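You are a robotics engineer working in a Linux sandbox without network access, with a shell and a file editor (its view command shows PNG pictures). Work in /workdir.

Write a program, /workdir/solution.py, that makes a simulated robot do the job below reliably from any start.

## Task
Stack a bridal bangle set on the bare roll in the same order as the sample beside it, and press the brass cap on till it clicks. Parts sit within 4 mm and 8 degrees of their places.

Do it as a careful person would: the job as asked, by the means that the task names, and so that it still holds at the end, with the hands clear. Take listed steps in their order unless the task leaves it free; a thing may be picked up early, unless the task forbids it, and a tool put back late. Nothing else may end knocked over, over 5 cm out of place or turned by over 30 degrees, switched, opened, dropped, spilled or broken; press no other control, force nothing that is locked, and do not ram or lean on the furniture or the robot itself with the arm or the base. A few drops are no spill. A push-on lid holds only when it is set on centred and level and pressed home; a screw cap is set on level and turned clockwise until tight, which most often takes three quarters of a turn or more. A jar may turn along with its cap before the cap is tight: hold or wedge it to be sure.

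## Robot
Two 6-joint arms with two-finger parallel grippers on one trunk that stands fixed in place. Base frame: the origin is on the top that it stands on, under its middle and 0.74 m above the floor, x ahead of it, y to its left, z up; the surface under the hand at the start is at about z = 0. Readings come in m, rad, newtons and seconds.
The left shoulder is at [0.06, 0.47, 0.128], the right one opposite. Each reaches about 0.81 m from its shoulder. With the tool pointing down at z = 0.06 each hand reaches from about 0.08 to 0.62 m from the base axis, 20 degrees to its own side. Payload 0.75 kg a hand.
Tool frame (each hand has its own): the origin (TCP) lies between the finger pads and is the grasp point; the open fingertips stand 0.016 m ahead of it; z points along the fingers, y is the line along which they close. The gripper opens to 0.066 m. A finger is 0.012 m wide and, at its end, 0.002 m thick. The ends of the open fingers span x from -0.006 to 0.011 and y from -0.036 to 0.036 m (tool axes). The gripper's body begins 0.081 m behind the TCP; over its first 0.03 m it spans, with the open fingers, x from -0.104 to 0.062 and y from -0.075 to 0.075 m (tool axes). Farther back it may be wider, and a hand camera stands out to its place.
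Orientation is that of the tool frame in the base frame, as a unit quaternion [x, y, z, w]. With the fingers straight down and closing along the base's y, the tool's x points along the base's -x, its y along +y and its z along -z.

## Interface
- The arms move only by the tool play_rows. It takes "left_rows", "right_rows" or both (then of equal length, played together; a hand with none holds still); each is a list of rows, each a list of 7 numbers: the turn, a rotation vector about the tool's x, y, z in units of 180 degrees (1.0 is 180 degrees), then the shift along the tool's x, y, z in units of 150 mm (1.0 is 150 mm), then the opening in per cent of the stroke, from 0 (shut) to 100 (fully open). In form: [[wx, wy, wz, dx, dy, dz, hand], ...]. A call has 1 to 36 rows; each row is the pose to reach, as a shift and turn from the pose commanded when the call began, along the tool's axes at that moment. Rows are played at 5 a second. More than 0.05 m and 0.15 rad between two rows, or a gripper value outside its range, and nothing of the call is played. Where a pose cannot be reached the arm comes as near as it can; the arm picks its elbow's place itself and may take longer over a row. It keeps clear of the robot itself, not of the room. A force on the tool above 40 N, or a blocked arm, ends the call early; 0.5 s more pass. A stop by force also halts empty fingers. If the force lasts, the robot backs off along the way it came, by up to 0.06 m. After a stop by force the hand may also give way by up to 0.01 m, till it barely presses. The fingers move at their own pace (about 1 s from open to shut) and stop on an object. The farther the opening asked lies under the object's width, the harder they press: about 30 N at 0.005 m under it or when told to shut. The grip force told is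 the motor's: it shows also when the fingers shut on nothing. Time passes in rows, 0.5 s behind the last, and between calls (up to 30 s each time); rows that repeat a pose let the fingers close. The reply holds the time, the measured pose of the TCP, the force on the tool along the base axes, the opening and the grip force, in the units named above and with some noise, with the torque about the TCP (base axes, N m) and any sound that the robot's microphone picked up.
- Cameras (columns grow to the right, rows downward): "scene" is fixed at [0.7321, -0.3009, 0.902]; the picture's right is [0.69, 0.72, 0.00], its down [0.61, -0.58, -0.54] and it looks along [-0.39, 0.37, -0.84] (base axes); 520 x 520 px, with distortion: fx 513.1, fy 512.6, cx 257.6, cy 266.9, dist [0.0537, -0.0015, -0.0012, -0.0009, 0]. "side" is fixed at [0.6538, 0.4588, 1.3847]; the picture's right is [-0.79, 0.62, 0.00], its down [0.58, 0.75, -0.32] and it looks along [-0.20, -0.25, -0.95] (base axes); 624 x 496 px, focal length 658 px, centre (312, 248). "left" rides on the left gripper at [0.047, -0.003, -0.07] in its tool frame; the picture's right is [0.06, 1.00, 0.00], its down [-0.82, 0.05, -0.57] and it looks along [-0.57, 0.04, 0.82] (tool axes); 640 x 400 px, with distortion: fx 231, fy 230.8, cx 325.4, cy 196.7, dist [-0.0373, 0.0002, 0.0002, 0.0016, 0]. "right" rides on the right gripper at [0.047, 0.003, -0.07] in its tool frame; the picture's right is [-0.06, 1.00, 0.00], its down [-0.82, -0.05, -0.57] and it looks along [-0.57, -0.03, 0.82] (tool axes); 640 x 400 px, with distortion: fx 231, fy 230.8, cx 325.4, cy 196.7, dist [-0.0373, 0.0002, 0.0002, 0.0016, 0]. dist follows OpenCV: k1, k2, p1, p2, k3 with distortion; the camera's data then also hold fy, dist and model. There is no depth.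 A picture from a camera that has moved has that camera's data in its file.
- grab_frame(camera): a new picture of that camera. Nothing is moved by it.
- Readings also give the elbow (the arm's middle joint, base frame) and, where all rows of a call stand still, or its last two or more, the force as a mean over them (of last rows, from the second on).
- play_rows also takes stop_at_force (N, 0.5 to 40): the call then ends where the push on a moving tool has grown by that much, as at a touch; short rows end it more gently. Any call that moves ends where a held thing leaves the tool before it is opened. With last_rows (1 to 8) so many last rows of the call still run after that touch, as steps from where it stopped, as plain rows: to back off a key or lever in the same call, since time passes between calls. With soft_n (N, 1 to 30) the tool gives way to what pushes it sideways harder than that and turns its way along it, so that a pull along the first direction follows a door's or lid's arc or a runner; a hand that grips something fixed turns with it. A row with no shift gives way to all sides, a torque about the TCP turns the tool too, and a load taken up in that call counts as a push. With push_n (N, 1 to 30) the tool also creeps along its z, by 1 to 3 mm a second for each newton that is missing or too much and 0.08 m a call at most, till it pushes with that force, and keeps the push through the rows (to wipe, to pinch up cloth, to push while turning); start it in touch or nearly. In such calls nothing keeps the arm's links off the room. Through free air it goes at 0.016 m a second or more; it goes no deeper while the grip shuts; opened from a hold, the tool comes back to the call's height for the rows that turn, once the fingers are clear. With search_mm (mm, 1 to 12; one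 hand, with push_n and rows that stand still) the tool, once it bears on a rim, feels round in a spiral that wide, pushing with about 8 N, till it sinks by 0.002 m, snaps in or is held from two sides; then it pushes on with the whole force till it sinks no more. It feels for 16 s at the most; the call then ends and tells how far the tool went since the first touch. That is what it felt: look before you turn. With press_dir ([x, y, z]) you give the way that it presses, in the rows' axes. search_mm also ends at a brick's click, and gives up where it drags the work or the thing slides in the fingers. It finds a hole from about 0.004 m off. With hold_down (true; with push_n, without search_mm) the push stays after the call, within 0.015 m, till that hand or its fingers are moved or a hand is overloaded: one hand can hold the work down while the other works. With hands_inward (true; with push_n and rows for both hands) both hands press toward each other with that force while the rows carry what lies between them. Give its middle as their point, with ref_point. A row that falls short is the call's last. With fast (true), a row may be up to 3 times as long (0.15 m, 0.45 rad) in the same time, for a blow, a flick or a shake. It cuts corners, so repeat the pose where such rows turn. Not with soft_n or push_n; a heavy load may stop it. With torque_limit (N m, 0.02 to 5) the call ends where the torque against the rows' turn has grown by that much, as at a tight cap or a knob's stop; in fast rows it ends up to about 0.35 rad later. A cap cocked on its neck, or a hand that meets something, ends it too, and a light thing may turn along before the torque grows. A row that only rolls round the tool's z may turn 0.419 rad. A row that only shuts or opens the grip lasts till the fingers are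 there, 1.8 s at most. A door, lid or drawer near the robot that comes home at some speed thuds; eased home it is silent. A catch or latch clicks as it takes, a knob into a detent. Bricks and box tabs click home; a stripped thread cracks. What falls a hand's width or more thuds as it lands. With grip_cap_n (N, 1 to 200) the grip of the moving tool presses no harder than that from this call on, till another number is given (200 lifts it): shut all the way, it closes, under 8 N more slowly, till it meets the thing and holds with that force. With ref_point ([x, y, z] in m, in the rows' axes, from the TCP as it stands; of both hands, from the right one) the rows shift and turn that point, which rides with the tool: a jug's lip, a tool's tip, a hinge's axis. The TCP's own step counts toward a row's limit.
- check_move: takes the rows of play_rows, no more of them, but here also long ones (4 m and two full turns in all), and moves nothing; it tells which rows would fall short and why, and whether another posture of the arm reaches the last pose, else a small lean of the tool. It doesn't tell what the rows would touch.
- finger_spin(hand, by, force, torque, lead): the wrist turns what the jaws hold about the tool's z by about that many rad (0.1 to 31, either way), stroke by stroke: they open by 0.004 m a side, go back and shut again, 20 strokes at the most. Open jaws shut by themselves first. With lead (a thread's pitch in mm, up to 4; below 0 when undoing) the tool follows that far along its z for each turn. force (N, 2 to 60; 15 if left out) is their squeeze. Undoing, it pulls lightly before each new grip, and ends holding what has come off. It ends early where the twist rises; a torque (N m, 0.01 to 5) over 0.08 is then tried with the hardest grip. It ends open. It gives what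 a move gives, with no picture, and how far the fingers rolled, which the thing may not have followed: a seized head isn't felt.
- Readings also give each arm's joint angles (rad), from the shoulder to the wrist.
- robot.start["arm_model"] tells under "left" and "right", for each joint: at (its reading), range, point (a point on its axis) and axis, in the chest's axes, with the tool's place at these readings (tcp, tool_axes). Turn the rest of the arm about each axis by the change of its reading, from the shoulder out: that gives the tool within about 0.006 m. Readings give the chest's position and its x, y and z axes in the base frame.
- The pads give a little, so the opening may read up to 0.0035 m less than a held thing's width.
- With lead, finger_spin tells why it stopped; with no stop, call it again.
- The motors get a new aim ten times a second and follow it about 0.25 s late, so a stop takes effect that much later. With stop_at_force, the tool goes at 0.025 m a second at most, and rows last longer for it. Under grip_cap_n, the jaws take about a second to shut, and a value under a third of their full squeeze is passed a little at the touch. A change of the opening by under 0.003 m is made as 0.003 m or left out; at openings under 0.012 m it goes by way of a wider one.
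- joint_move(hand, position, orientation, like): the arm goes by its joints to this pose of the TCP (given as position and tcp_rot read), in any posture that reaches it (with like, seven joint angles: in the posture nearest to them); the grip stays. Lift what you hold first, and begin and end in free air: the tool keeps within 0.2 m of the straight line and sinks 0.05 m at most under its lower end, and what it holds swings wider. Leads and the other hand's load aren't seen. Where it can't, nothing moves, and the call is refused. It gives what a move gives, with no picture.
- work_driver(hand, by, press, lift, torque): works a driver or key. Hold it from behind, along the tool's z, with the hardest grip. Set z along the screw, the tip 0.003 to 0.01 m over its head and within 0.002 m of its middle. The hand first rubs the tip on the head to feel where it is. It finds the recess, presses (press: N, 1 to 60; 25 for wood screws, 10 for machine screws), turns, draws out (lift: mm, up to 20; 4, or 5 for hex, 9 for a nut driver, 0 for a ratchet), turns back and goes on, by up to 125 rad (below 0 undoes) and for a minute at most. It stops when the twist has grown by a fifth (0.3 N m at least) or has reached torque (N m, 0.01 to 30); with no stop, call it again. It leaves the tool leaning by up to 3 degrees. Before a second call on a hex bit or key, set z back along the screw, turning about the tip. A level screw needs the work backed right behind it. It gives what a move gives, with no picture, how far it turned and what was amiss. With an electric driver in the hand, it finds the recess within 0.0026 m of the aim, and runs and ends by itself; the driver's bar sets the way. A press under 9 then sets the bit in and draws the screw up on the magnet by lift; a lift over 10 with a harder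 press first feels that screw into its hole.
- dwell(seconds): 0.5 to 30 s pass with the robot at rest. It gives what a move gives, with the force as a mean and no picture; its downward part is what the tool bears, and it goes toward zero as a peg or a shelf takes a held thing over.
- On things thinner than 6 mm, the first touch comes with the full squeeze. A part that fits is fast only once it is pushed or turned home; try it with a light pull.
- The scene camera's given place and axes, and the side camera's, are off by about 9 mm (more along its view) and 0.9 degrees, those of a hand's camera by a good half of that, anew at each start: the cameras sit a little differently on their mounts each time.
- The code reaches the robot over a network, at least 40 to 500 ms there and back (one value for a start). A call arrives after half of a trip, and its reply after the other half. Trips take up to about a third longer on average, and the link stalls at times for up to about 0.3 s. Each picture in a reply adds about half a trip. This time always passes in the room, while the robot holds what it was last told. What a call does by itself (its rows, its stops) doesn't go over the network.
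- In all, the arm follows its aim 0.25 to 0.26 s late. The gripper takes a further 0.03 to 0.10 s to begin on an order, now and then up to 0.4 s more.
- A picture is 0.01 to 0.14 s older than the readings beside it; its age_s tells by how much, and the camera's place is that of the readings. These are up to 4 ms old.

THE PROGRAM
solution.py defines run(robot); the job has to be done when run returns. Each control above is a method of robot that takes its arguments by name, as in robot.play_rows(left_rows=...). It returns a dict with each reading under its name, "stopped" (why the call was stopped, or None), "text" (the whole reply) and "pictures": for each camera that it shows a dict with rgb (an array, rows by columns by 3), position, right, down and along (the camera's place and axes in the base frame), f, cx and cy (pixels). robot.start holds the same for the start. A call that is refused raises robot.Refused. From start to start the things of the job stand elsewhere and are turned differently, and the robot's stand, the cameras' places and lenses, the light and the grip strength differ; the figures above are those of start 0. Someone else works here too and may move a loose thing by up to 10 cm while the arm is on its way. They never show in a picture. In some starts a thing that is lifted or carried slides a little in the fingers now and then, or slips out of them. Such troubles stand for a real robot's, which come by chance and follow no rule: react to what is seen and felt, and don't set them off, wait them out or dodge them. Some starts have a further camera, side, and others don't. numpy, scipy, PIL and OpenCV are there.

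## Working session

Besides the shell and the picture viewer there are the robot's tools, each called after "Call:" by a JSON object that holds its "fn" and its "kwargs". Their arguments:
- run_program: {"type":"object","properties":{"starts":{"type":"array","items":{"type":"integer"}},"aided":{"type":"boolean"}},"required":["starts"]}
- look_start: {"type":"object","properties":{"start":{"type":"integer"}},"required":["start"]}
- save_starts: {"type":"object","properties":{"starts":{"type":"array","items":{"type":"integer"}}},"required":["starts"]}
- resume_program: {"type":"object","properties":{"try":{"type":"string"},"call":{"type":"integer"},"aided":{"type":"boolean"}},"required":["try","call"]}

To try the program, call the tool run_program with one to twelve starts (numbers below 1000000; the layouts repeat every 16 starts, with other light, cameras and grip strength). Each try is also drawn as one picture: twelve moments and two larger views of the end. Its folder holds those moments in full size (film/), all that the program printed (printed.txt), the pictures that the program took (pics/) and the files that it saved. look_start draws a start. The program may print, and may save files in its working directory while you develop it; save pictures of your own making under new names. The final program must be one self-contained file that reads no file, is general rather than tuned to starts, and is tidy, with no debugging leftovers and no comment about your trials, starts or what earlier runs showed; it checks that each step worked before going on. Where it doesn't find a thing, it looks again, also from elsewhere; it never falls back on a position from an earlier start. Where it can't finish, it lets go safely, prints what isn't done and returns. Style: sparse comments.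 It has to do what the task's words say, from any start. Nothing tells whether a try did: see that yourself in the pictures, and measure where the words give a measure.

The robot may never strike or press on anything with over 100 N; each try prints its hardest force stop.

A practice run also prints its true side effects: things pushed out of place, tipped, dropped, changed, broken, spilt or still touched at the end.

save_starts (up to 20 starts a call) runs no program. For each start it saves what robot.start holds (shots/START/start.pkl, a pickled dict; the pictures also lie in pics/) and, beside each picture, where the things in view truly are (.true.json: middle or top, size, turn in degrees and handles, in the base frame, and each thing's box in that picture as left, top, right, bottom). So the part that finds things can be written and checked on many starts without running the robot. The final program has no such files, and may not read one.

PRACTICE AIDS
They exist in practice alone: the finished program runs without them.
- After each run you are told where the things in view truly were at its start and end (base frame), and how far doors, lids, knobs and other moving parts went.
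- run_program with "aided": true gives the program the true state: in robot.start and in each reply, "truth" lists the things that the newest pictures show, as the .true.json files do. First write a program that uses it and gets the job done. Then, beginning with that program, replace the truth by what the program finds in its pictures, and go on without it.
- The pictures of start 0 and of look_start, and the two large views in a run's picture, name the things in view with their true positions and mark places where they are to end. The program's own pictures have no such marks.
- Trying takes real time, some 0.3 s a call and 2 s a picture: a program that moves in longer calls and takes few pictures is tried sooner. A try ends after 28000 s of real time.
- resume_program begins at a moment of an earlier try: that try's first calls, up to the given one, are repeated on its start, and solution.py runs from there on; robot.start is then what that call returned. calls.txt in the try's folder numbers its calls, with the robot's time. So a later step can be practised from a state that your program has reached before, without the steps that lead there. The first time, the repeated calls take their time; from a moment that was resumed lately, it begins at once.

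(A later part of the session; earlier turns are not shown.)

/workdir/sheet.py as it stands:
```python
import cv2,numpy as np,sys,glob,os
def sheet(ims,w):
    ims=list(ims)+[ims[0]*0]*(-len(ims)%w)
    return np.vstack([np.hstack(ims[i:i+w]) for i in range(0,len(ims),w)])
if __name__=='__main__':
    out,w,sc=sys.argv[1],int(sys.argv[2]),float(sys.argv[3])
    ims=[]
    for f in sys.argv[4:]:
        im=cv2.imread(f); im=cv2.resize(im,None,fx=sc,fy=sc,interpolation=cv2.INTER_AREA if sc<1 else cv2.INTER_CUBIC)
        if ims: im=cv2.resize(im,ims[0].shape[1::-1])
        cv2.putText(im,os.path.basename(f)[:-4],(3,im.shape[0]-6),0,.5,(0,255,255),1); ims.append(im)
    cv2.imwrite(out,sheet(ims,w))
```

```bash
cd /workdir && cat src/c_arm.py src/d_job.py
```

```text
# ---------------------------------------------------------------- arms

HAND_TO_TOOL = Rot.from_euler("y", np.pi / 2)

# Likely size of an arm's errors: joint zeros, flex under load, the arm's base, the hand on the wrist.
ERROR_SPREAD = np.r_[0.012, 0.012, 0.012, 0.03, 0.03, 0.05, 0, 0.001, 0.002, 0, 0.008, 0,
                     0.005, 0.005, 0.004, 0.008, 0.008, 0, [0.0008] * 3, [0.007] * 3]

# How far each joint trails its aim (rad): by its load, by friction, by friction under load, and per N m of push.
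SAG = np.array([0, 3.2, 2.0, 0, 4.0, 0]) * 1e-3
FRICTION = np.array([3.0, 6.5, 7.3, 3.0, 4.0, 3.0]) * 1e-3
LOADED_FRICTION = np.array([0, 1.7, 0, 0, 0, 0]) * 1e-3
COMPLIANCE = np.array([3.0, 3.1, 2.5, 8.0, 8.0, 8.0]) * 1e-3

# Balls (x, y, z, radius) that enclose the open hand, in tool axes.
HAND_BALLS = np.array(
    [(x, s * y, z, r) for s in (-1, 1) for x, y, z, r in
     [(0.005, 0.034, 0.011, 0.006), (0.003, 0.037, -0.004, 0.012), (0.004, 0.049, -0.038, 0.024),
      (0.004, 0.052, -0.068, 0.024), (0.012, 0.058, -0.096, 0.018), (-0.014, 0.058, -0.096, 0.018),
      (0.015, 0.02, -0.098, 0.018), (-0.018, 0.02, -0.098, 0.018)]]
    + [(-0.082, 0, -0.108, 0.031), (-0.045, 0, -0.11, 0.025), (0.049, 0, -0.082, 0.018),
       (0, 0, -0.135, 0.04), (0, 0, -0.17, 0.036), (0, 0, -0.2, 0.04)])


class Arm:
    """One arm, moved in true poses: its learnt errors and its joints' lag are made up for."""

    def __init__(self, robot, side):
        self.robot, self.side = robot, side
        model = robot.start["arm_model"][side]
        shoulder, elbow, wrist = np.array(model["point"])[[1, 3, 5]]
        self.shoulder = shoulder + robot.start["chest position"]
        self.links = norm(elbow - shoulder), norm(wrist - elbow), norm(model["tcp"] - wrist)
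        self.outside = np.sign(self.shoulder[1])
        self.errors = np.zeros(len(ERROR_SPREAD))
        self.lag_trim = np.zeros((2, 6))
        self.grip = 100.0
        self.hold = self.cloth = None
        self.heard = ""
        self.note(robot.start)
        self.aim = self.reading
        self.told_mount = inv(self.reading) @ camera_pose(self.picture())
        self.mount = self.told_mount

    def note(self, reply):
        self.reply = reply
        self.reading = frame(Rot.from_quat(reply[self.side + "_tcp_rot"]).as_matrix(), reply[self.side + "_position"])
        self.opening = reply[self.side + "_opening"]
        self.push = reply[self.side + "_wrist_force"][2]
        self.heard += str(reply.get("heard") or "")

    @property
    def heard_click(self):
        return "snap" in self.heard or "click" in self.heard

    @property
    def pose(self):
        return self.true_pose(self.angles(self.reading))

    def wrist(self, pose):
        return pose[..., :3, 3] - pose[..., :3, 2] * self.links[2]

    def angles(self, pose):
        upper, fore, _ = self.links
        line = self.wrist(pose) - self.shoulder
        span = norm(line, axis=-1)
        first, second = (np.arccos(np.clip((a * a + span * span - b * b) / (2 * a * span), -1, 1))
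                         for a, b in ((upper, fore), (fore, upper)))
        waist, rise = bearing(line), np.arcsin(line[..., 2] / span)
        forearm = Rot.from_euler("ZY", np.stack([waist, second - rise], -1))
        wrist = (forearm.inv() * Rot.from_matrix(pose[..., :3, :3]) * HAND_TO_TOOL.inv()).as_euler("XYX")
        return np.concatenate([np.stack([waist, -rise - first, first + second], -1), wrist], -1)

    def elbow(self, q):
        return self.shoulder + Rot.from_euler("ZY", q[..., :2]).apply([self.links[0], 0, 0])

    def forward(self, q):
        forearm = Rot.from_euler("ZY", np.stack([q[..., 0], q[..., 1] + q[..., 2]], -1))
        tool = forearm * Rot.from_euler("XYX", q[..., 3:]) * HAND_TO_TOOL
        return frame(tool.as_matrix(),
                     self.elbow(q) + forearm.apply([self.links[1], 0, 0]) + tool.apply([0, 0, self.links[2]]))

    @staticmethod
    def load(q):
        """Roughly the torque (N m) that each joint needs against gravity."""
        slope = q[..., 1] + q[..., 2]
        load = np.zeros(q.shape)
        load[..., 4] = -0.13 - 0.66 * (np.cos(slope) * np.cos(q[..., 4])
                                       - np.sin(slope) * np.sin(q[..., 4]) * np.cos(q[..., 3]))
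        load[..., 2] = load[..., 4] - 3.53 * np.cos(slope)
        load[..., 1] = load[..., 2] - 6.2 * np.cos(q[..., 1])
        return load

    def true_pose(self, q, errors=None):
        e = (self.errors if errors is None else errors) * ERROR_SPREAD
        base = twist(e[12:18])
        base[:3, 3] += self.shoulder - base[:3, :3] @ self.shoulder
        return base @ self.forward(q + e[:6] + e[6:12] * self.load(q)) @ twist(e[18:])

    def angles_for(self, pose):
        """The joint readings at which the tool truly has this pose."""
        reading = pose
        for _ in range(4):
            q = self.angles(reading)
            reading = self.forward(q) @ inv(self.true_pose(q)) @ pose
        return self.angles(reading)

    def lag(self, q, way):
        load = self.load(q)
        trim = self.lag_trim[0] * (1 - way) / 2 + self.lag_trim[1] * (1 + way) / 2
        return SAG * load + way * (FRICTION + LOADED_FRICTION * abs(load)) + trim

    def freedom(self, q):
        """How far (rad) the joints are from the end of their comfortable range, or the elbow from the bench's edge."""
        low, high = np.array([-2.0, -2.6, 0.36, -1.5, 0.3, -2.5]), np.array([2.0, -0.1, 2.5, 1.5, 2.1, 2.5])
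        tip = Rot.from_euler("ZY", q[..., :2] - [0, 0.2]).apply([self.links[0], 0, 0])
        room = np.minimum(0.075 - tip[..., 1] * self.outside, 0.18 + tip[..., 0])
        return np.minimum(np.minimum(q - low, high - q).min(-1), 10 * room)

    def clearance(self, poses, obstacles):
        """For each pose, the gap between the hand or forearm and upright cylinders (x, y, radius, top)."""
        own = HAND_BALLS
        if self.hold:
            own = np.vstack([own, np.c_[circle(self.hold.centre, self.hold.axis, 0.024, n=12), [0.008] * 12]])
        hand = own[:, :3] @ poses[:, :3, :3].transpose(0, 2, 1) + poses[:, None, :3, 3]
        wrist, elbow = self.wrist(poses)[:, None], self.elbow(self.angles(poses))[:, None]
        balls = np.concatenate([hand, wrist + (elbow - wrist) * np.linspace(0.15, 1, 7)[:, None]], 1)[:, :, None]
        radii = np.r_[own[:, 3], [0.04] * 7][:, None]
        side, above = apart(balls[..., :2], obstacles[:, :2]) - obstacles[:, 2], balls[..., 2] - obstacles[:, 3]
        gaps = np.hypot(np.maximum(side, 0), np.maximum(above, 0)) + np.minimum(np.maximum(side, above), 0)
        return (gaps - radii).min((1, 2))

    def line(self, start, end, step=0.025):
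        """Poses from start to end, with the wrist on a straight line, slowing toward the end."""
        turn = turn_between(start, end)
        length = max(norm(end[:3, 3] - start[:3, 3]), 0.27 * norm(turn), 1e-6)
        left, pace = [0.0], 0.003
        while left[-1] < length:
            left.append(left[-1] + min(pace, step))
            pace *= 2
        share = 1 - np.array(left[::-1])[:, None] / left[-1]
        rotations = start[:3, :3] @ Rot.from_rotvec(share * turn).as_matrix()
        wrists = self.wrist(start) + share * (self.wrist(end) - self.wrist(start))
        return frame(rotations, wrists + rotations[:, :, 2] * self.links[2])

    def anchor(self):
        """Give the motors a known aim at which the arm stays where it is."""
        q = self.angles(self.reading)
        aim = self.forward(q + self.lag(q, np.zeros(6)))
        try:
            self.note(self.robot.joint_move(hand=self.side, position=aim[:3, 3].tolist(),
                                            orientation=Rot.from_matrix(aim[:3, :3]).as_quat().tolist(),
                                            like=list(self.reply[self.side + "_joint angles"])))
            self.aim = aim
        except self.robot.Refused:
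            self.aim = self.reading

    def play(self, aims, **options):
        rows, last = [], self.aim
        for aim in aims:
            turn, shift = turn_between(last, aim), (aim[:3, 3] - last[:3, 3]) @ last[:3, :3]
            parts = int(max(norm(shift) / 0.045, norm(turn) / 0.135)) + 1
            rows += [last @ twist(np.r_[shift, turn] * (i + 1) / parts) for i in range(parts)]
            last = aim
        while rows:
            count = min(len(rows), 36)
            count = next((i for i in range(count) if norm(turn_between(self.aim, rows[i])) > 2.0), count)
            batch, rows = rows[:count], rows[count:]
            table = [np.r_[turn_between(self.aim, row) / np.pi, (inv(self.aim) @ row)[:3, 3] / 0.15, self.grip].tolist()
                     for row in batch]
            self.note(self.robot.play_rows(**{self.side + "_rows": table}, **options))
            self.aim = batch[-1]
            stopped = self.reply["stopped"]
            if stopped:
                self.anchor()
                if self.hold and "left the tool" in stopped:
                    name = NAMES[self.hold.kind]
                    self.let_go()
                    raise Trouble(f"the {name} slipped out of the fingers")
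                raise Trouble(f"the {self.side} arm {stopped}")

    def move(self, *poses, step=0.025):
        legs = [self.line(a, b, step)[1:] for a, b in zip((self.pose, *poses), poses)]
        path = np.vstack([self.angles(self.reading), self.angles_for(np.concatenate(legs))])
        change = np.diff(path, axis=0)
        way = np.sign(np.vstack([change[:1], change])) * np.clip(np.ptp(path, axis=0) / 0.001, 0, 1)
        aims = self.forward(path + self.lag(path, way))
        self.play([*aims, aims[-1]])
        error = path[-1] - self.angles(self.reading)
        for j in np.flatnonzero((abs(way[-1]) == 1) & (abs(error) < 0.012)):
            trim = self.lag_trim[int(way[-1, j] > 0)]
            trim[j] = np.clip(trim[j] + 0.35 * error[j], -0.02, 0.02)
        if norm((self.pose - poses[-1])[:3, 3]) > 0.008:
            self.anchor()

    def approach(self, goal, run_up, tolerance):
        """Come in to a pose; after a miss, draw back and come in again, since the joints stick."""
        allowance = np.zeros(3)
        for _ in range(4):
            self.move(shifted(goal, run_up + allowance), shifted(goal, allowance))
            miss = (goal - self.pose)[:3, 3]
            if abs(miss).max() < tolerance:
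                return
            allowance += np.clip(miss / 2, -0.001, 0.001)
            tolerance *= 1.3
        raise Trouble(f"the {self.side} hand did not get to its place")

    def press(self, pose, force):
        """Aim past a pose by as much as the joints give under a push straight down."""
        q = self.angles_for(pose)
        way = np.clip((q - self.angles_for(shifted(pose, 0.005 * UP))) / 0.001, -1, 1)
        levers = (self.forward(q + 1e-5 * np.eye(6)) - self.forward(q))[:, 2, 3] / 1e-5
        aim = self.forward(q + self.lag(q, way) - COMPLIANCE * levers * force)
        self.play([*self.line(self.aim, aim, 0.002), aim])

    def set_grip(self, percent):
        self.grip = float(percent)
        self.play([self.aim] * 3)

    def let_go(self):
        self.hold = None
        self.set_grip(100)

    def picture(self):
        reply = self.robot.grab_frame(camera=self.side)
        self.heard += str(reply.get("heard") or "")
        return reply["pictures"][self.side]

    def look(self):
        picture = self.picture()
        angles = self.angles(camera_pose(picture) @ inv(self.told_mount))
        tool = self.true_pose(angles)
        view = View(picture, tool @ self.mount)
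        view.arm, view.angles, view.tool = self, angles, tool
        view.hide_fingers(tool, self.opening)
        cloth = view.balance(self.cloth)
        if self.cloth is None:
            self.cloth = cloth
        return view


class Hold:
    """How a part sits between an arm's fingers: its centre and axis in tool axes."""

    def __init__(self, arm, kind, lean):
        self.arm, self.kind, self.lean = arm, kind, lean
        self.axis = UP @ pointing(0, lean)
        corner, x = FINGER_EDGES[1, int(lean < 0)], 0.005 + 0.003 * lean
        self.width = 2 * {"cap": KNOB_RADIUS, "upturned": CAP_RADIUS}.get(kind, RIM)
        depth = KNOB / 2 - 0.0012 if kind == "cap" else HEIGHT[kind] / 2 - 0.0008
        self.centre = np.array([x, 0, corner[2] - (depth - (corner[0] - x) * np.sin(lean)) / np.cos(lean)])
        if kind == "cap":
            self.centre -= self.axis * (HEIGHT[kind] + KNOB) / 2

    @property
    def firm(self):
        return -0.004 < self.arm.opening - self.width < 0.002

    def place(self, tool):
        return apply(tool, self.centre), tool[:3, :3] @ self.axis

    def tool(self, yaw, centre, axis=UP):
        """The tool's pose that puts the part at a place."""
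        rotation = pointing(yaw, self.lean)
        rotation = swing(rotation @ self.axis, axis) @ rotation
        return frame(rotation, centre - rotation @ self.centre)

    def tip_over(self):
        """Have the upturned cap laid down past its edge, or else tipped for a better hold; return its height then."""
        tip = 2.05 if self.lean < -0.85 else 0.55
        self.lean += tip
        self.axis = Rot.from_euler("y", tip).apply(self.axis)
        return max(r * np.sin(tip) + z * np.cos(tip) for r, z in CAP_DISC + CAP_KNOB)


# ---------------------------------------------------------------- the bench

SAFE_HEIGHT = 0.22
MAST = (0.0, 0.0, 0.05, 1.0)
FLAT = 100.0
BOARD = (0.0, 0.0, FLAT, BOARD_TOP)

# Viewpoints over an arm's half of the bench: x, y toward its own side, turn outward from the arm's line, lean.
VIEWPOINTS = [(0.30, 0.22, 0.2, 0.0), (0.24, 0.12, 1.0, -0.1), (0.30, 0.04, 0.1, 0.1), (0.42, 0.08, 0.8, 0.0),
              (0.38, 0.20, -0.8, 0.0), (0.46, 0.26, 0.4, -0.2), (0.47, 0.40, -1.3, 0.1), (0.42, 0.44, 0.1, -0.25),
              (0.32, 0.40, 0.5, 0.3)]
FURTHER_VIEWPOINTS = [(0.24, 0.26, 0.0, -0.3), (0.18, 0.16, 0.0, -0.3), (0.26, 0.02, 0.5, -0.2),
                      (0.38, 0.00, 0.0, -0.2), (0.52, 0.10, 0.3, -0.2), (0.38, 0.18, 0.6, -0.3),
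                      (0.54, 0.30, 0.0, -0.3), (0.38, 0.36, 0.0, -0.3), (0.52, 0.46, 0.0, -0.3),
                      (0.32, 0.46, 0.0, -0.3)]


class Part:
    """A loose bangle or the cap, where it lies."""

    def __init__(self, centre):
        self.centre, self.axis = centre, UP
        self.votes = Counter()

    @property
    def kind(self):
        return self.votes.most_common(1)[0][0]

    @property
    def perched(self):
        return bool(self.centre[2] > ROLL_TOP / 2)

    def settle(self, result):
        self.centre, self.axis = result.centre, result.axis if result.axis[2] < np.cos(0.07) else UP


def on_board(view, kind, centre):
    ray = centre - view.eye
    return view.eye + ray * (BOARD_TOP + HEIGHT[kind] / 2 - view.eye[2]) / ray[2]


class Bench:
    """The two arms and what they know of the things around them."""

    def __init__(self, robot):
        self.arms = [Arm(robot, side) for side in ("left", "right")]
        self.parts, self.sightings = [], []
        self.roll = self.sample = self.middle = None

    def obstacles(self, skip=()):
        found = [MAST]
        for arm in self.arms:
            # A wall may stand not far beyond the shoulder or the outermost part.
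            edge = max([abs(arm.shoulder[1]) + 0.02]
                       + [part.centre[1] * arm.outside for part in self.parts if part.votes.total() > 1])
            found += [(*arm.shoulder[:2], 0.1, 0.1), (0.3, (edge + 0.1 + FLAT) * arm.outside, FLAT, 1.0)]
        if self.sample is not None:
            found += [(*self.sample[:2], 0.034, 0.165), (*self.sample[:2], 0.072, 0.045)]
        if self.roll is not None and "roll" not in skip:
            found += [(*self.roll[:2], 0.033, ROLL_TOP + PEG), (*self.roll[:2], FOOT_RADIUS, FOOT_TOP)]
        found += [(*part.centre[:2], RIM, part.centre[2] + (0.018 if part.kind == "cap" else 0.008))
                  for part in self.parts if part not in skip]
        return np.array(found)

    @staticmethod
    def raised(arm, pose, height):
        """The pose lifted to a height, leaning outward and drawn in as far as the reach demands."""
        pose = shifted(pose, UP * max(height - pose[2, 3], 0))
        out = heading(bearing(pose[:3, 3] - arm.shoulder))
        tip = Rot.from_rotvec(np.cross(out, UP) * 0.03).as_matrix()
        for _ in range(30):
            q = arm.angles_for(pose)
            if q[2] > 0.42 and q[4] < 2.05:
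                break
            pose = frame(tip @ pose[:3, :3], pose[:3, 3] - out * 0.003)
        return pose

    def travel(self, arm, goal, skip=()):
        """Go to a pose by the first route that is clear; a part is carried low while it can be."""
        start, obstacles = arm.pose, np.vstack([self.obstacles(skip), BOARD])
        ends = np.array([start, goal])
        end_gaps = arm.clearance(ends, obstacles)
        routes = [[goal]]
        if arm.hold and apart(start[:3, 3], goal[:3, 3]) > 0.11 and goal[2, 3] > start[2, 3]:
            beside = shifted(goal, 0.1 * heading(bearing(start[:3, 3] - goal[:3, 3])) + 0.02 * UP)
            routes.insert(0, [shifted(beside, (0.075 - beside[2, 3]) * UP), beside, goal])
        for height in (0.1, 0.19, SAFE_HEIGHT):
            up, over = self.raised(arm, start, height), self.raised(arm, goal, height)
            routes += [[over, goal], [up, goal], [up, over, goal]]
        # The wrist may have to roll the long way round.
        routes.append([up, arm.true_pose(arm.angles_for(np.array([up, over])).mean(0)), over, goal])

        def margin(route):
            poses = np.concatenate([arm.line(a, b, 0.012) for a, b in zip([start] + route, route)])
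            needed = (end_gaps + 0.15 * norm(poses[:, None, :3, 3] - ends[:, :3, 3], axis=2)).min(1)
            gaps = arm.clearance(poses, obstacles) - np.minimum(needed - 0.003, 0.025)
            return min(gaps.min(), 0) + 0.1 * min(arm.freedom(arm.angles_for(poses)).min() + 0.15, 0)

        arm.move(*max(routes, key=margin))

    def park(self, arm):
        rest = frame(pointing(0, 0), arm.shoulder + [0.28, 0, 0.13])
        if norm(arm.pose[:3, 3] - rest[:3, 3]) > 0.04:
            self.travel(arm, rest)

    def fly(self, arm, goal, skip=()):
        for other in self.arms:
            if other is not arm:
                self.park(other)
        self.travel(arm, goal, skip)

    def viewpoint(self, arm, x, y, turn, lean):
        place = np.array([x, y * arm.outside, SAFE_HEIGHT + 0.015])
        yaw = bearing(place - arm.shoulder)
        place[:2] = (arm.shoulder + np.clip(apart(place, arm.shoulder), 0.25, 0.62) * heading(yaw))[:2]
        return self.raised(arm, frame(pointing(yaw + turn * arm.outside, lean), place), 0)

    def locate_fingers(self, arm):
        for viewpoint in VIEWPOINTS[::-1]:
            self.fly(arm, self.viewpoint(arm, *viewpoint))
            shots = []
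            for percent in (80, 100):
                arm.set_grip(percent)
                shots.append((arm.picture(), arm.opening))
            mount = locate_camera(shots, arm.told_mount)
            if mount is not None:
                arm.mount = mount
                return
        raise Trouble(f"the {arm.side} camera does not show its fingers")

    def register(self, view):
        """Enter a view's parts as sightings to calibrate with."""
        tolerance = 0.04 if sum(s[0] is view.arm for s in self.sightings) < 15 else 0.02
        for kind, result in find_parts(view, (1.0, 0.92, 1.08)):
            ray = result.centre - view.eye
            place = on_board(view, kind, result.centre)
            part = min(self.parts, key=lambda p: apart(p.centre, place), default=None)
            if part is None or norm(np.cross(part.centre - view.eye, unit(ray))) > tolerance:
                part = Part(place)
                self.parts.append(part)
            part.votes[kind] += 1
            self.sightings.append((view.arm, view.angles, part, apply(inv(view.pose), result.centre)))
        self.calibrate()

    def calibrate(self):
        """Solve for the arms' errors and the parts' places together."""
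        if not self.sightings:
            return
        parts = list(dict.fromkeys(s[2] for s in self.sightings))
        centres = np.array([p.centre for p in parts])
        heights = np.array([BOARD_TOP + HEIGHT[p.kind] / 2 for p in parts])
        size, groups = len(ERROR_SPREAD), []
        for i, arm in enumerate(self.arms):
            rows = [(q, parts.index(part), local) for who, q, part, local in self.sightings if who is arm]
            if rows:
                groups.append((arm, slice(i * size, (i + 1) * size), *map(np.array, zip(*rows))))

        def soft(r):
            return r / (1 + (r / 2) ** 2) ** 0.3

        def misfit(x):
            places = centres + x[2 * size:].reshape(-1, 3) * 0.005
            out = [x[:2 * size], soft((places[:, 2] - heights) / 0.0007)]
            for arm, own, q, index, local in groups:
                cameras = arm.true_pose(q, x[own]) @ arm.mount
                expected = np.einsum("ni,nij->nj", places[index] - cameras[:, :3, 3], cameras[:, :3, :3])
                distance = norm(local, axis=1)
                out.append(soft((unit(expected) - unit(local)) / (0.0012 + 0.0003 / distance[:, None])).ravel())
                out.append(soft((norm(expected, axis=1) - distance) / (0.0005 + 0.06 * distance ** 2)))
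            return np.concatenate(out)

        x = np.concatenate([arm.errors for arm in self.arms] + [np.zeros(centres.size)])
        x = least_squares(misfit, x, method="lm", max_nfev=8 * len(x), ftol=1e-4).x
        for arm, own, *_ in groups:
            arm.errors = x[own]
        for part, centre in zip(parts, centres + x[2 * size:].reshape(-1, 3) * 0.005):
            part.centre = centre

    def refresh(self, view):
        """Bring the list of loose parts up to date with a view."""
        seen, new = [], []
        for kind, result in find_parts(view):
            # From afar, the board's height tells a part's distance better than its size does.
            trust = 1 / (1 + (norm(result.centre - view.eye) / 0.2) ** 4)
            place = trust * result.centre + (1 - trust) * on_board(view, kind, result.centre)
            if any(behind_column(view, place, top + 0.02 * UP) for top in (self.roll, self.sample)):
                continue
            part = min(self.parts, key=lambda p: apart(p.centre, place) + 0.01 * (p.kind != kind), default=None)
            if part is None or part in seen or apart(part.centre, place) > 0.015:
                part = Part(place)
                new.append(part)
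                print("new", kind, place, round(result.quality, 2), round(trust, 2), versus(place))  # DEV
            if trust > 0.7 and result.quality > 0.8:
                part.settle(result)
            part.votes[kind] += 1
            seen.append(part)
        stale = [old for part in new for old in self.heap(part) if old.kind == part.kind and old not in seen]
        self.parts = [part for part in self.parts if part not in stale] + new
        self.drop_phantoms()

    def heap(self, part):
        return [other for other in self.parts if apart(other.centre, part.centre) < RIM]

    def forget(self, part):
        self.parts = [other for other in self.parts if other is not part]

    def drop_phantoms(self):
        self.parts = [p for p in self.parts if min(apart(p.centre, top) for top in (self.roll, self.sample)) > 0.05]

    def survey(self, arms, viewpoints, enter):
        """Look from several viewpoints, enter the parts seen, and find the two stands."""
        views = []
        for arm, viewpoint in product(arms, viewpoints):
            pose = self.viewpoint(arm, *viewpoint)
            if arm.clearance(pose[None], self.obstacles())[0] > 0.02:
                self.fly(arm, pose)
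                views.append(arm.look())
                if arm.hold:
                    views[-1].hide_part(arm.hold.kind, *arm.hold.place(views[-1].tool))
                enter(views[-1])
        for view in views:
            view.pose = view.arm.true_pose(view.angles) @ view.arm.mount
        if views:
            self.locate_stands(views)

    def look_around(self, arm, spot):
        x, y = spot[0], spot[1] * arm.outside
        self.survey([arm], [(x + 0.03, y + 0.06, -0.4, -0.2), (x + 0.03, y - 0.06, 0.6, -0.2), (x - 0.05, y, 0.1, -0.2)],
                    self.refresh)

    def locate_stands(self, views):
        """Tell the bare roll from the sample by the colours of their sides."""
        found = {}
        for top in find_stands(views, np.mean([view.eye for view in views], 0), 0.45)[:4]:
            walls = [wall_colours(v, top, UP) for v in views if 0.08 < apart(v.eye, top) < 0.35]
            walls = np.vstack(walls + [np.zeros((1, 3))])
            walls = walls[~np.isnan(walls[:, 0])]
            bare = colour_cost(walls, BEIGE) < 9
            banded = ~bare & (norm(walls[:, 1:], axis=1) > 0.5)
            print("stand", top, bare.mean(), banded.mean())  # DEV
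            if bare.mean() > 0.6:
                found.setdefault("roll", top)
            elif banded.mean() > 0.25:
                nearer = self.middle is not None and apart(top, self.roll) < apart(top, self.sample)
                found.setdefault("roll" if nearer else "sample", top)
        self.roll, self.sample = found.get("roll", self.roll), found.get("sample", self.sample)

    def explore(self):
        for arm in self.arms:
            arm.anchor()
        for arm in self.arms[::-1]:
            self.locate_fingers(arm)
        for viewpoints in (VIEWPOINTS, FURTHER_VIEWPOINTS):
            self.survey(self.arms, viewpoints, self.register)
            if self.roll is not None and self.sample is not None and self.parts:
                self.middle = np.median([part.centre for part in self.parts], 0)
                self.drop_phantoms()
                for p in self.parts: print(dict(p.votes), p.centre, versus(p.centre))  # DEV
                return
        raise Trouble("the roll, the sample and the bangles were not all found")

    def side_views(self, top, arms):
        """Pictures of a stand's side from one clear place after another, the easiest first."""
        options = []
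        for (rank, arm), yaw in product(enumerate(arms), np.arange(24) * np.pi / 12):
            pose = frame(pointing(yaw, 0.5), np.r_[top[:2], 0.135] - 0.095 * heading(yaw))
            q = arm.angles_for(pose)
            if arm.freedom(q) > 0 and arm.clearance(pose[None], self.obstacles())[0] > 0.02:
                options.append((rank + abs(q[3]) + abs(q[5]) - min(arm.freedom(q), 0.4) * 3, yaw, arm, pose))
        used = []
        for _, yaw, arm, pose in sorted(options, key=lambda option: option[0]):
            if len(used) < 5 and all(np.cos(yaw - other) < 0.9 for other in used):
                used.append(yaw)
                self.fly(arm, pose)
                yield arm.look()
```

```bash
cd /workdir && cat src/e_work.py src/f_run.py src/z_dev.py
```

```text
# ---------------------------------------------------------------- the job

IMPOSSIBLE = 100
ATTEMPTS = 9
LEANS = np.r_[0.08:0.9:0.08, -0.1:-1.3:-0.16]

# Seen past a held part, the roll looks this much farther off than it is.
PARALLAX = 0.0009


class Job(Bench):
    def __init__(self, robot):
        super().__init__(robot)
        self.order, self.stacked, self.clicked = [], [], False
        self.tried = []

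    def stack_top(self):
        return FOOT_TOP + sum(HEIGHT[kind] for kind in self.stacked)

    def depth(self, hold):
        """Where a part is let go, from the roll's top: on its seat, or as low as the palm allows."""
        if hold.kind == "cap":
            return HEIGHT["cap"] / 2
        lean = np.arccos(-hold.axis[2])
        room = (hold.centre[2] + 0.067) / np.cos(lean) - max(PEG + 0.005 * np.tan(lean), 0.022 * np.tan(lean))
        return max(self.stack_top() + HEIGHT[hold.kind] / 2 + 0.0015 - ROLL_TOP, -room)

    # ---- planning

    def best_yaw(self, hold, centre, axis, heights, skip, shunned=()):
        """The cost of the handiest way to turn the tool about a part at a place, and that turn."""
        arm = hold.arm
        yaws = bearing(centre - arm.shoulder) + np.arange(-11, 12) * 0.2
        poses = np.array([shifted(pose, axis * z) for pose in (hold.tool(yaw, centre, axis) for yaw in yaws)
                          for z in heights])
        q = arm.angles_for(poses)
        freedom, gap = arm.freedom(q), arm.clearance(poses, self.obstacles(skip))
        lowest = poses[:, 2, :3] @ HAND_BALLS[:, :3].T + poses[:, 2, 3:] - HAND_BALLS[:, 3]
        floor = min(BOARD_TOP, centre[2] - HEIGHT[hold.kind] / 2) + np.where(HAND_BALLS[:, 2] > -0.02, -0.002, 0.004)
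        cost = (0.3 * abs(q[:, 3]) + 0.1 * abs(q[:, 5]) + 2 * np.maximum(0.3 - freedom, 0)
                + 40 * np.maximum(0.02 - gap, 0) + IMPOSSIBLE * ((freedom < 0) | (gap < 0.002) | (lowest < floor).any(1)))
        cost = cost.reshape(len(yaws), -1).max(1) + sum(0.3 * (np.cos(yaws - yaw) > 0.95) for yaw in shunned)
        return min(zip(cost, yaws))

    def yaw_at_roll(self, hold):
        if hold.kind == "upturned" or hold.lean < 0:
            return IMPOSSIBLE + 5, None
        return self.best_yaw(hold, self.roll, UP, (self.depth(hold), 0.03), ["roll"])

    def plan(self, part):
        """The cost, hold and turn with which an arm best takes a part and brings it onto the roll."""
        best = np.inf, None, None
        skip = self.heap(part) + ["roll"] * part.perched
        for lean, arm in product(LEANS, self.arms):
            if apart(part.centre, arm.shoulder) < 0.76 and (lean > 0 or best[0] > IMPOSSIBLE):
                hold = Hold(arm, part.kind, lean)
                taking, yaw = self.best_yaw(hold, part.centre, part.axis, (0, 0.05), skip, self.tried)
                # Seen from straight above, a part hardly shows how it is tilted.
                leaning = 4 * (lean + 1.3) if part.kind == "upturned" else max(lean - 0.24, 4 * (0.24 - lean))
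                cost = taking * (1 + (taking > IMPOSSIBLE)) + self.yaw_at_roll(hold)[0] + leaning
                if cost < best[0]:
                    best = cost, hold, yaw
        return best

    # ---- looking

    def read_sample(self):
        readings = []
        for _ in range(2):
            for view in self.side_views(self.sample, self.arms):
                result = fit_stand(view, stand_outline(ROLL_TOP, capped=True), self.sample)
                order, misfit = read_stack(wall_colours(view, result.centre, UP), capped=True)
                print("sample", view.arm.side, result.centre, round(result.quality, 2), "".join(k[:2] for k in order), round(misfit, 2))  # DEV
                if result.quality > 0.45 and misfit < 6:
                    self.sample = result.centre
                    if order in readings:
                        return order
                    readings.append(order)
            self.survey(self.arms, VIEWPOINTS, self.refresh)
        raise Trouble("the sample's order could not be read")

    def read_roll(self):
        """See what is on the roll; anything but the expected has to be read twice."""
        readings = [self.stacked]
        for _ in range(2):
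            for view in self.side_views(self.roll, sorted(self.arms, key=lambda arm: arm is not self.arm)):
                if not self.sight_roll(view):
                    break
                order, misfit = read_stack(wall_colours(view, self.roll, UP), self.clicked)
                print("stack", "".join(k[:2] for k in order), round(misfit, 2), "" if order == self.stacked else "UNEXPECTED")  # DEV
                if misfit < 6.5 and order == self.order[:len(order)]:
                    if order in readings:
                        return order
                    readings.append(order)
            self.look_around(self.arm, self.roll)
        raise Trouble("what is on the roll does not match the sample")

    def sight_roll(self, view):
        result = fit_stand(view, stand_outline(self.stack_top(), self.clicked), self.roll)
        print("roll", (result.centre - self.roll) * 1e3, result.centre, round(result.quality, 2), round(result.seen, 2))  # DEV
        if result.quality > 0.55:
            self.roll = result.centre
        return result.quality > 0.55

    def sight_part(self, view, part):
        kind = part.kind
        result = fit_perched(view, kind, self.roll) if part.perched else fit_part(view, kind, part.centre, part.axis)
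        print("sight", kind, (result.centre - part.centre) * 1e3, result.centre, result.axis, round(result.quality, 2), round(result.seen, 2))  # DEV
        if result.quality < 0.6:
            self.forget(part)
            raise Trouble(f"the {NAMES[kind]} is not where it was")
        part.settle(result)
        seen = kind if kind in CAPS else bangle_kind(view, result.centre, result.axis) or kind
        if seen != kind: print("UNEXPECTED kind", seen)  # DEV
        part.votes[seen] += 3
        if part.kind != kind:
            raise Trouble(f"the bangle is {seen}, not {kind}")

    def sight_hold(self, threaded=False):
        """Measure how the held part sits, and return the view with that part masked."""
        hold, view = self.arm.hold, self.arm.look()
        if threaded:
            # A wider search could take the bangle's shadow on the roll for the bangle.
            view.hide(circle(self.roll, UP, *ROLL_HEAD[1]))
            result = fit(view, partial(part_outline, hold.kind), *hold.place(view.tool), reach=4.0)
        if not threaded or result.quality < 0.55:
            result = fit_part(view, hold.kind, *hold.place(view.tool))
        print("held", hold.kind, hold.arm.opening, (apply(inv(view.tool), result.centre) - hold.centre) * 1e3, np.degrees(np.cross(hold.axis, result.axis @ view.tool[:3, :3])), round(result.quality, 2), round(result.seen, 2))  # DEV
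        if not hold.firm or result.quality < 0.5:
            raise Trouble(f"the {NAMES[hold.kind]} does not sit in the fingers")
        hold.centre, hold.axis = apply(inv(view.tool), result.centre), result.axis @ view.tool[:3, :3]
        view.hide_part(hold.kind, result.centre, result.axis)
        return view

    def find_perched(self, kind):
        """A dropped part that has stayed on top of the roll, if there is one."""
        holds = [Hold(arm, kind, lean) for arm in self.arms for lean in (0.24, 0.5)]
        hold = min(holds, key=lambda h: self.yaw_at_roll(h)[0] + h.lean + (h.arm is not self.arm))
        self.fly(hold.arm, hold.tool(self.yaw_at_roll(hold)[1], self.roll + 0.055 * UP))
        result = fit_perched(hold.arm.look(), kind, self.roll)
        print("perched", kind, (result.centre - self.roll) * 1e3, result.axis, round(result.quality, 2), round(result.seen, 2), on_top(self.roll))  # DEV
        if result.quality > 0.6:
            part = Part(result.centre)
            part.settle(result)
            part.votes[kind] = 9
            return part
        return None

    def find(self, kind):
        for viewpoints in ([], VIEWPOINTS, FURTHER_VIEWPOINTS):
            self.survey(self.arms, viewpoints, self.refresh)
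            known = [part for part in self.parts if part.kind in (CAPS if kind == "cap" else [kind])]
            if known:
                # One that has fallen onto another goes first; one seen only once goes last.
                return min(known, key=lambda p: self.plan(p)[0] - 3 * len(self.heap(p)) + 10 * (p.votes[p.kind] < 2))
        raise Trouble(f"no loose {NAMES[kind]} is to be seen")

    # ---- handling

    def close_in(self, part):
        """Bring an open hand over a part until a close look confirms its place; return the hold and its pose."""
        for height in (0.05, 0.022, 0.022, 0.022):
            cost, hold, yaw = self.plan(part)
            if cost > 2 * IMPOSSIBLE:
                break
            print("plan", part.kind, part.centre, round(cost, 2), hold.arm.side, round(hold.lean, 2), round(yaw, 2))  # DEV
            self.arm, planned = hold.arm, hold.tool(yaw, part.centre, part.axis)
            self.fly(self.arm, shifted(planned, height * part.axis), self.heap(part))
            view = self.arm.look()
            if height == 0.05 and hold.lean > 0:
                self.refresh(view)
            self.sight_part(view, part)
            goal = hold.tool(yaw, part.centre, part.axis)
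            if height < 0.05 and norm((goal - planned)[:3, 3]) < 0.006 and norm(turn_between(planned, goal)) < 0.15:
                self.tried.append(yaw)
                return hold, goal
        self.forget(part)
        raise Trouble(f"the {NAMES[part.kind]} cannot be reached")

    def pick(self, part):
        hold, goal = self.close_in(part)
        arm = self.arm
        if part.kind == "cap":
            arm.set_grip(50)
        arm.approach(goal, 0.012 * part.axis, 0.0013)
        arm.set_grip(0)
        print("gripped", arm.opening, arm.reply[arm.side + "_finger_force"], (arm.pose - goal)[:3, 3] * 1e3, arm.push)  # DEV
        self.forget(part)
        if part.kind == "cap" and arm.opening < 0.004 and part.centre[2] > BOARD_TOP + 0.01 and not part.perched:
            # A cap that stands off the board with no knob on top lies upside down.
            arm.let_go()
            part.votes = Counter(upturned=9)
            self.parts.append(part)
            return self.pick(part)
        if not hold.firm:
            raise Trouble(f"the fingers missed the {NAMES[part.kind]}")
        arm.hold = hold
        arm.move(shifted(goal, 0.04 * UP))
        self.sight_hold()

    def centre_over_roll(self, heights):
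        """Bring the held part over the roll, measuring both in the same pictures; return the turn and the target."""
        arm, hold = self.arm, self.arm.hold
        height = heights[0]
        for _ in range(7):
            cost, yaw = self.yaw_at_roll(hold)
            if cost > IMPOSSIBLE:
                raise Trouble(f"the {NAMES[hold.kind]} needs another hold to go on the roll")
            self.fly(arm, hold.tool(yaw, self.roll + height * UP))
            view = self.sight_hold()
            if not self.sight_roll(view):
                self.look_around(arm, self.roll)
                height = heights[0]
                continue
            centre, axis = hold.place(view.tool)
            if height == heights[1] and norm(centre - self.roll - height * UP) < 0.003 and axis[2] > np.cos(0.05):
                return yaw, self.roll - PARALLAX * heading(yaw)
            height = heights[1]
        raise Trouble(f"the {NAMES[hold.kind]} could not be centred over the roll")

    def thread(self):
        arm, hold = self.arm, self.arm.hold
        yaw, top = self.centre_over_roll((0.03, 0.012))
        for _ in range(4):
            arm.move(hold.tool(yaw, top + 0.005 * UP), hold.tool(yaw, top - 0.006 * UP), step=0.005)
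            centre, axis = hold.place(self.sight_hold(threaded=True).tool)
            print("entered", (centre - top) * 1e3, axis, arm.push)  # DEV
            level = axis[2] > np.cos(0.06)
            if level and apart(centre, top) < 0.004 and centre[2] < top[2] - 0.002:
                break
            print("AGAIN")  # DEV
            # The bangle rises on the side where it touches the roll's head.
            top = top - (0 if level else 0.0006) * heading(bearing(axis))
            arm.move(shifted(arm.pose, (top[2] + 0.008 - centre[2]) * UP), hold.tool(yaw, top + 0.016 * UP))
        else:
            raise Trouble(f"the {NAMES[hold.kind]} caught on the roll's head")
        arm.move(hold.tool(yaw, top + self.depth(hold) * UP), step=0.008)
        print("down", (hold.place(arm.pose)[0] - top - self.depth(hold) * UP) * 1e3, round(self.depth(hold), 4), arm.reply[arm.side + "_wrist_force"])  # DEV
        arm.let_go()
        self.stacked.append(hold.kind)
        arm.move(hold.tool(yaw, top + 0.03 * UP))

    def press_cap(self):
        arm, hold = self.arm, self.arm.hold
        yaw, top = self.centre_over_roll((0.035, 0.022))
        seat = hold.tool(yaw, top + self.depth(hold) * UP)
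        arm.approach(shifted(seat, (PEG + 0.001) * UP), 0.005 * UP, 0.001)
        arm.heard = ""
        with suppress(Trouble):
            for force in (0, 8, 14, 20, 25, 29, 33, 37):
                arm.press(seat, force)
                off = (arm.pose - seat)[:3, 3]
                print("press", force, off * 1e3, arm.reply[arm.side + "_wrist_force"], arm.heard)  # DEV
                if arm.heard_click or arm.push > 33 or norm(off[:2]) > 0.006 or (force > 10 and off[2] > 0.006):
                    break
        arm.press(seat, 0)
        self.clicked = arm.heard_click
        if not self.clicked:
            arm.move(shifted(seat, 0.02 * UP))
            raise Trouble("the cap did not click")
        arm.let_go()
        arm.move(shifted(seat, 0.045 * UP))

    def put_down(self):
        """Lay the held part on a free spot of the board, if possible within reach of both arms."""
        arm, hold = self.arm, self.arm.hold
        spots = self.middle + np.array(list(product(np.arange(-0.1, 0.081, 0.02), np.arange(-0.3, 0.301, 0.02), [0])))
        spots[:, 2] = BOARD_TOP + 0.002 + (hold.tip_over() if hold.kind == "upturned" else HEIGHT[hold.kind] / 2)
        things = self.obstacles()
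        room = (apart(spots[:, None, :2], things[:, :2]) - things[:, 2]).min(1) - RIM
        stretch = np.max([apart(spots, each.shoulder) for each in self.arms], 0)
        for spot in spots[np.argsort(np.maximum(stretch, 0.6) - 10 * np.minimum(room, 0.025))]:
            cost, yaw = self.best_yaw(hold, spot, UP, (0, 0.05), [])
            if cost < IMPOSSIBLE:
                self.fly(arm, hold.tool(yaw, spot + 0.05 * UP))
                arm.move(hold.tool(yaw, spot), step=0.008)
                arm.let_go()
                return
        raise Trouble(f"there is no place to lay the {NAMES[hold.kind]} down")

    def rise(self, height):
        """Go straight up, and at least far enough to leave the roll if the fingers are round it."""
        arm, place = self.arm, self.arm.pose[:3, 3]
        around = self.roll is not None and apart(place, self.roll) < 0.04
        first = max(place[2] + 0.02, (ROLL_TOP + 0.045) * around)
        arm.move(*(self.raised(arm, arm.pose, z) for z in (first, max(first, height))))

    def free_hand(self):
        """Let go safely and rise; return the spot where the hand was."""
        arm = self.arm
        if arm.hold and arm.hold.firm:
            with suppress(Trouble):
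                self.rise(0)
                self.put_down()
        if arm.grip < 100:
            arm.let_go()
        spot = arm.pose[:3, 3]
        self.rise(SAFE_HEIGHT)
        return spot

    def add_next(self, retry):
        """Put the next bangle, or at last the cap, on the roll, and check the outcome."""
        kind = (self.order + ["cap"])[len(self.stacked)]
        part = (retry and self.find_perched(kind)) or self.find(kind)
        try:
            self.pick(part)
            self.press_cap() if kind == "cap" else self.thread()
        except Trouble as trouble:
            print(f"Trying again: {trouble}.")
            self.look_around(self.arm, self.free_hand())
            self.clicked = kind == "cap" and self.arm.heard_click
        self.stacked = self.read_roll()

    def work(self):
        self.explore()
        self.order = self.read_sample()
        attempts = Counter()
        while not self.clicked:
            level = len(self.stacked)
            attempts[level] += 1
            if attempts[level] > ATTEMPTS:
                raise Trouble("too many attempts failed")
            if attempts[level] == 1:
                self.tried = []
            self.add_next(attempts[level] > 1)
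        if self.stacked != self.order:
            raise Trouble("the finished roll does not match the sample")

    def undone(self):
        missing = [NAMES[kind] for kind in self.order[len(self.stacked):]] if self.order else ["all bangles"]
        return ", ".join(missing + ([] if self.clicked else [NAMES["cap"]]))


def run(robot):
    job = Job(robot)
    closing = [partial(job.park, arm) for arm in job.arms]
    try:
        job.work()
        print("Done: the bangles match the sample, and the cap clicked home.")
    except (Trouble, robot.Refused) as trouble:
        print(f"Not done: {trouble}. Still to go on the roll: {job.undone()}.")
        closing.insert(0, job.free_hand)
    for step in closing:
        try:
            step()
        except (Trouble, robot.Refused) as trouble:
            print(f"Could not clear the hands: {trouble}.")


import pickle as _pk, sys as _sys, time as _time, builtins as _b, traceback as _tb
np.set_printoptions(precision=4, suppress=True, linewidth=200)
_LOG = dict(views=[], calls=[], fits=[]); _TRUTH = []; _N = [0]; _LINES = []
def print(*a):
    _LINES.append(f"[c{len(_LOG['calls'])} p{_N[0] - 1}] " + ' '.join(map(str, a)))
def versus(c):
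    if not _TRUTH: return ''
    t = min(_TRUTH, key=lambda t: norm(np.array(t['centre'])[:2] - c[:2]))
    return f"<{t['name']} err {np.round((c - t['centre']) * 1e3, 1)} tilt {t['tilt']}>"
_CHAOS = 0
_RNG = []; _LEFT = [4]
def _chaos(r, k):
    if not _RNG: _RNG.append(np.random.default_rng(int(abs(r.start['pictures']['scene']['position'][0]) * 1e4) + int(_CHAOS * 1000)))
    key = next(x for x in k if x.endswith('_rows')); rows = k[key]
    arm = _sys._getframe(2).f_locals['self']
    if arm.hold and len(rows) > 3 and _sys._getframe(3).f_code.co_name == 'move':
        cap = arm.hold.kind == 'cap'
        if _LEFT[0] > -cap and _RNG[0].random() < _CHAOS * len(rows) * (5 if cap else 1):
            _LEFT[0] = -1 if cap else _LEFT[0] - 1
            i = int(_RNG[0].integers(1, len(rows)))
            out = r.play_rows(**{key: rows[:min(i, 33)] + [rows[i][:6] + [100], rows[i][:6] + [100], rows[i][:6] + [0]]})
            print('CHAOS', arm.hold.kind, i, len(rows), out[key[:-4] + 'position'])
            return dict(out, stopped='the held thing left the tool')
    return r.play_rows(**k)
class _Spy:
    def __init__(s, r): s.r = r; s.start = r.start; s.Refused = r.Refused; _TRUTH[:] = r.start.get('truth') or []
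    def __getattr__(s, n):
        def f(**k):
            try: r = _chaos(s.r, k) if n == 'play_rows' and _CHAOS else getattr(s.r, n)(**k)
            except s.r.Refused as e:
                print('REFUSED', n, e); raise
            if r.get('truth'): _TRUTH[:] = r['truth']
            if n == 'grab_frame':
                _N[0] += 1
            _LOG['calls'].append((n, k, {a: ({c: {x: y for x, y in p.items() if x != 'rgb'} for c, p in b.items()} if a == 'pictures' else b) for a, b in r.items()}))
            extra = [l for l in r.get('text', '').split('\n') if l and not l.startswith(('left_', 'right_', 'chest', 'clock', 'left joints', 'right joints'))]
            if n != 'grab_frame' and (extra or r.get('stopped')): print('NOTE', n, r.get('stopped'), extra)
            return r
        return f
_look = Arm.look
def _look2(s):
    v = _look(s); v.n = _N[0] - 1
    _LOG['views'].append(dict(n=v.n, side=s.side, pose=v.pose, mount=s.mount, opening=s.opening, cloth=s.cloth, tag=_sys._getframe(1).f_code.co_name, pic=_LOG['calls'][-1][2]['pictures'][s.side], truth=list(_TRUTH), call=len(_LOG['calls'])))
    return v
Arm.look = _look2
_fit = fit
def fit(view, outline, centre, axis=UP, **k):
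    r = _fit(view, outline, centre, axis, **k); tag = _sys._getframe(1).f_code.co_name
    if tag != 'best_fit' and (tag != 'find_parts' or k.get('reach') == 3.0):
        _LOG['fits'].append(dict(n=view.n, tag=tag, what=(outline.func.__name__, outline.args), c0=centre, a0=axis, k=k, r=tuple(r), pose=view.pose, px=np.vstack([view.project(c[0]) for c in outline(view, r.centre, r.axis)]).astype(np.float32)))
    return r
_best_fit = best_fit
def best_fit(view, outline, guesses, **k):
    r = _best_fit(view, outline, guesses, **k)
    _LOG['fits'].append(dict(n=view.n, tag=_sys._getframe(2).f_code.co_name, what=(outline.func.__name__, outline.args), c0=guesses[0][0], a0=guesses[0][1], k=k, r=tuple(r), pose=view.pose, px=np.vstack([view.project(c[0]) for c in outline(view, r.centre, r.axis)]).astype(np.float32)))
    return r
_move = Arm.move
def _move2(s, *p, **k):
    p0 = s.pose
    try: _move(s, *p, **k)
    finally: _LOG.setdefault('moves', []).append((_sys._getframe(1).f_code.co_name, s.side, len(_LOG['calls']), p0, p[-1], s.pose, s.angles_for(p[-1]) - s.angles_for(p0), s.angles_for(p[-1]) - s.angles(s.reading), s.lag_trim.copy()))
Arm.move = _move2
_run = run
def run(robot):
    t = _time.time(), _time.process_time()
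    try: _run(_Spy(robot))
    except Exception: _b.print(_tb.format_exc()[-900:]); print(_tb.format_exc())
    finally:
        print('real %.0f cpu %.0f' % (_time.time() - t[0], _time.process_time() - t[1]))
        _pk.dump(_LOG, open('dev.pkl', 'wb')); open('dev.txt', 'w').write('\n'.join(_LINES) + '\n')
        _b.print('\n'.join(l[:160] for l in _LINES if any(w in l for w in ('Trying', 'one:', 'Could', 'UNEXP', 'REFUSED', 'real ', 'CHAOS'))))
def on_top(top):
    return [(t['name'], np.round((np.array(t['centre']) - top) * 1e3).tolist(), t['tilt']) for t in _TRUTH if t['centre'][2] > 0.105 and apart(np.array(t['centre']), top) < 0.05 and (t['tilt'] > 4 or t['centre'][2] > 0.133)]
_NEAR = 0
_cor = Job.centre_over_roll
_DROPS = Counter()
def _cor2(s, heights):
    yaw, top = _cor(s, heights)
    if not _RNG: _RNG.append(np.random.default_rng(int(abs(s.arm.robot.start['pictures']['scene']['position'][0]) * 1e4) + int(_NEAR * 1000)))
    g, arm, hold = _RNG[0], s.arm, s.arm.hold
    cap = hold.kind == 'cap'
    if _NEAR and _DROPS[len(s.stacked)] < 1 + cap and (cap or g.random() < _NEAR):
        _DROPS[len(s.stacked)] += 1
        off = heading(np.array(g.uniform(0, 6.283))) * (g.uniform(0, 1) * 0.02 if cap else g.uniform(0.003, 0.02)) + UP * g.uniform(heights[1], heights[0])
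        arm.move(hold.tool(yaw, top + off))
        print('CHAOS', hold.kind, off * 1e3)
        arm.let_go()
        raise Trouble('chaos')
    return yaw, top
Job.centre_over_roll = _cor2
if _NEAR == 9: Job.read_sample = lambda s: []
```

```bash
cd /workdir && cat dv.py && cat st.py && cat ed.py && ls runs | tail -30
```

```text
import pickle,glob,cv2,numpy as np,sys,importlib
from sheet import sheet
import sol
np.set_printoptions(precision=4,suppress=True,linewidth=190)
class Run:
    def __init__(s,name):
        s.dir=sorted(glob.glob(f'runs/{name}'))[-1]
        s.log=pickle.load(open(s.dir+'/dev.pkl','rb'))
        fs=sorted(glob.glob(s.dir+'/pics/*.png'),key=lambda f:int(f.split('/')[-1].split('_')[0]))
        s.files=[f for f in fs if '/000_' not in f]
        s.views={v['n']:v for v in s.log['views']}
    def rgb(s,n): return cv2.imread(s.files[n])[...,::-1].copy()
    def view(s,n):
        v=s.views[n]; pic=dict(v['pic'],rgb=s.rgb(n))
        w=sol.View(pic,v['pose']); w.n=n; w.tool=v['pose']@np.linalg.inv(v['mount']); w.hide_fingers(w.tool,v['opening']); w.cloth=w.balance(v['cloth']); w.rgb=pic['rgb']; w.meta=v
        return w
    def draw(s,n,scale=1,crop=None,fits=True):
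        im=cv2.resize(s.rgb(n),None,fx=scale,fy=scale,interpolation=cv2.INTER_CUBIC)
        cols=[(0,255,0),(0,255,255),(255,255,0),(255,0,255),(0,0,255),(255,128,0)]
        if fits:
          for i,f in enumerate(f for f in s.log['fits'] if f['n']==n):
            for p in f['px']: cv2.circle(im,tuple(np.round(((p+.5)*scale-.5)).astype(int).tolist()),0 if scale<2 else 1,cols[i%6],-1)
        if crop: x0,y0,x1,y1=[int(c*scale) for c in crop]; im=im[y0:y1,x0:x1].copy()
        cv2.putText(im,f"{s.dir[5:]} p{n} {s.views[n]['tag'] if n in s.views else ''}",(3,im.shape[0]-6),0,.45,(255,255,0),1)
        return im
def save(f,ims,w): cv2.imwrite(f,sheet(ims,w)[...,::-1])
if __name__=='__main__':
    # dv.py run cols scale crop|- n...
    r=Run(sys.argv[1]); crop=None if sys.argv[4]=='-' else list(map(int,sys.argv[4].split(',')))
    ns=[]
    for a in sys.argv[5:]:
        ns+=list(range(int(a.split('-')[0]),int(a.split('-')[-1])+1))
    save('v/o.png',[r.draw(n,float(sys.argv[3]),crop) for n in ns],int(sys.argv[2]))
import sys,re,glob,numpy as np
for f in sorted(glob.glob(f'runs/{sys.argv[1]}*/dev.txt')):
    print('==',f)
    for l in open(f):
        l=re.sub(r' +',' ',l.strip()); w=l.split()
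        if len(w)<3: continue
        nums=[float(x) for x in re.findall(r'-?\d+\.?\d*',l.split('] ',1)[-1])]
        t=w[2]; show=False
        if t in('roll','sight','held'):
            d=nums[1:4] if t=='held' else nums[:3]
            show=nums[-2]<(.68 if t=='roll' else .75) or np.linalg.norm(d)>(2.5 if t=='held' else 5) or (t=='held' and np.linalg.norm(nums[4:7])>4)
        elif t in('stack','sample'): show=nums[-1]>3.8 or 'UNEX' in l
        elif t=='down': show=nums[-1]>11 or np.abs(nums[:3]).max()>2.5
        elif t=='gripped': show=nums[-1]>15 or np.abs(nums[2:5]).max()>3
        elif t=='entered': show=nums[-1]>11 or np.abs(nums[:2]).max()>2.5
        elif t=='plan': show=nums[3]>1.5
        elif t=='press': show='snap' in l and np.abs(nums[1:3]).max()>1.5 or nums[0]>28
        elif t[0]=='{': show=l.count(':')>1
        elif t in('stand','Done:','real'): show=False
        else: show='heard: snap' not in l
        if show: print(l[:140])
A,B,C,D,E,F,Z=[f'src/{x}.py' for x in ('a_geom','b_vision','c_arm','d_job','e_work','f_run','z_dev')]
def sub(f,a,b):
    s=open(f).read(); assert s.count(a)==1,(f,a,s.count(a))
    open(f,'w').write(s.replace(a,b))
011_start9
012_start10
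012_start13
012_start2
012_start20
012_start26
013_start17
013_start19
013_start21
013_start23
013_start25
013_start28
014_start32
014_start33
014_start34
014_start35
014_start36
014_start37
014_start38
014_start39
015_start40
015_start41
015_start43
015_start44
015_start45
015_start46
016_start41
016_start43
016_start45
016_start47
```

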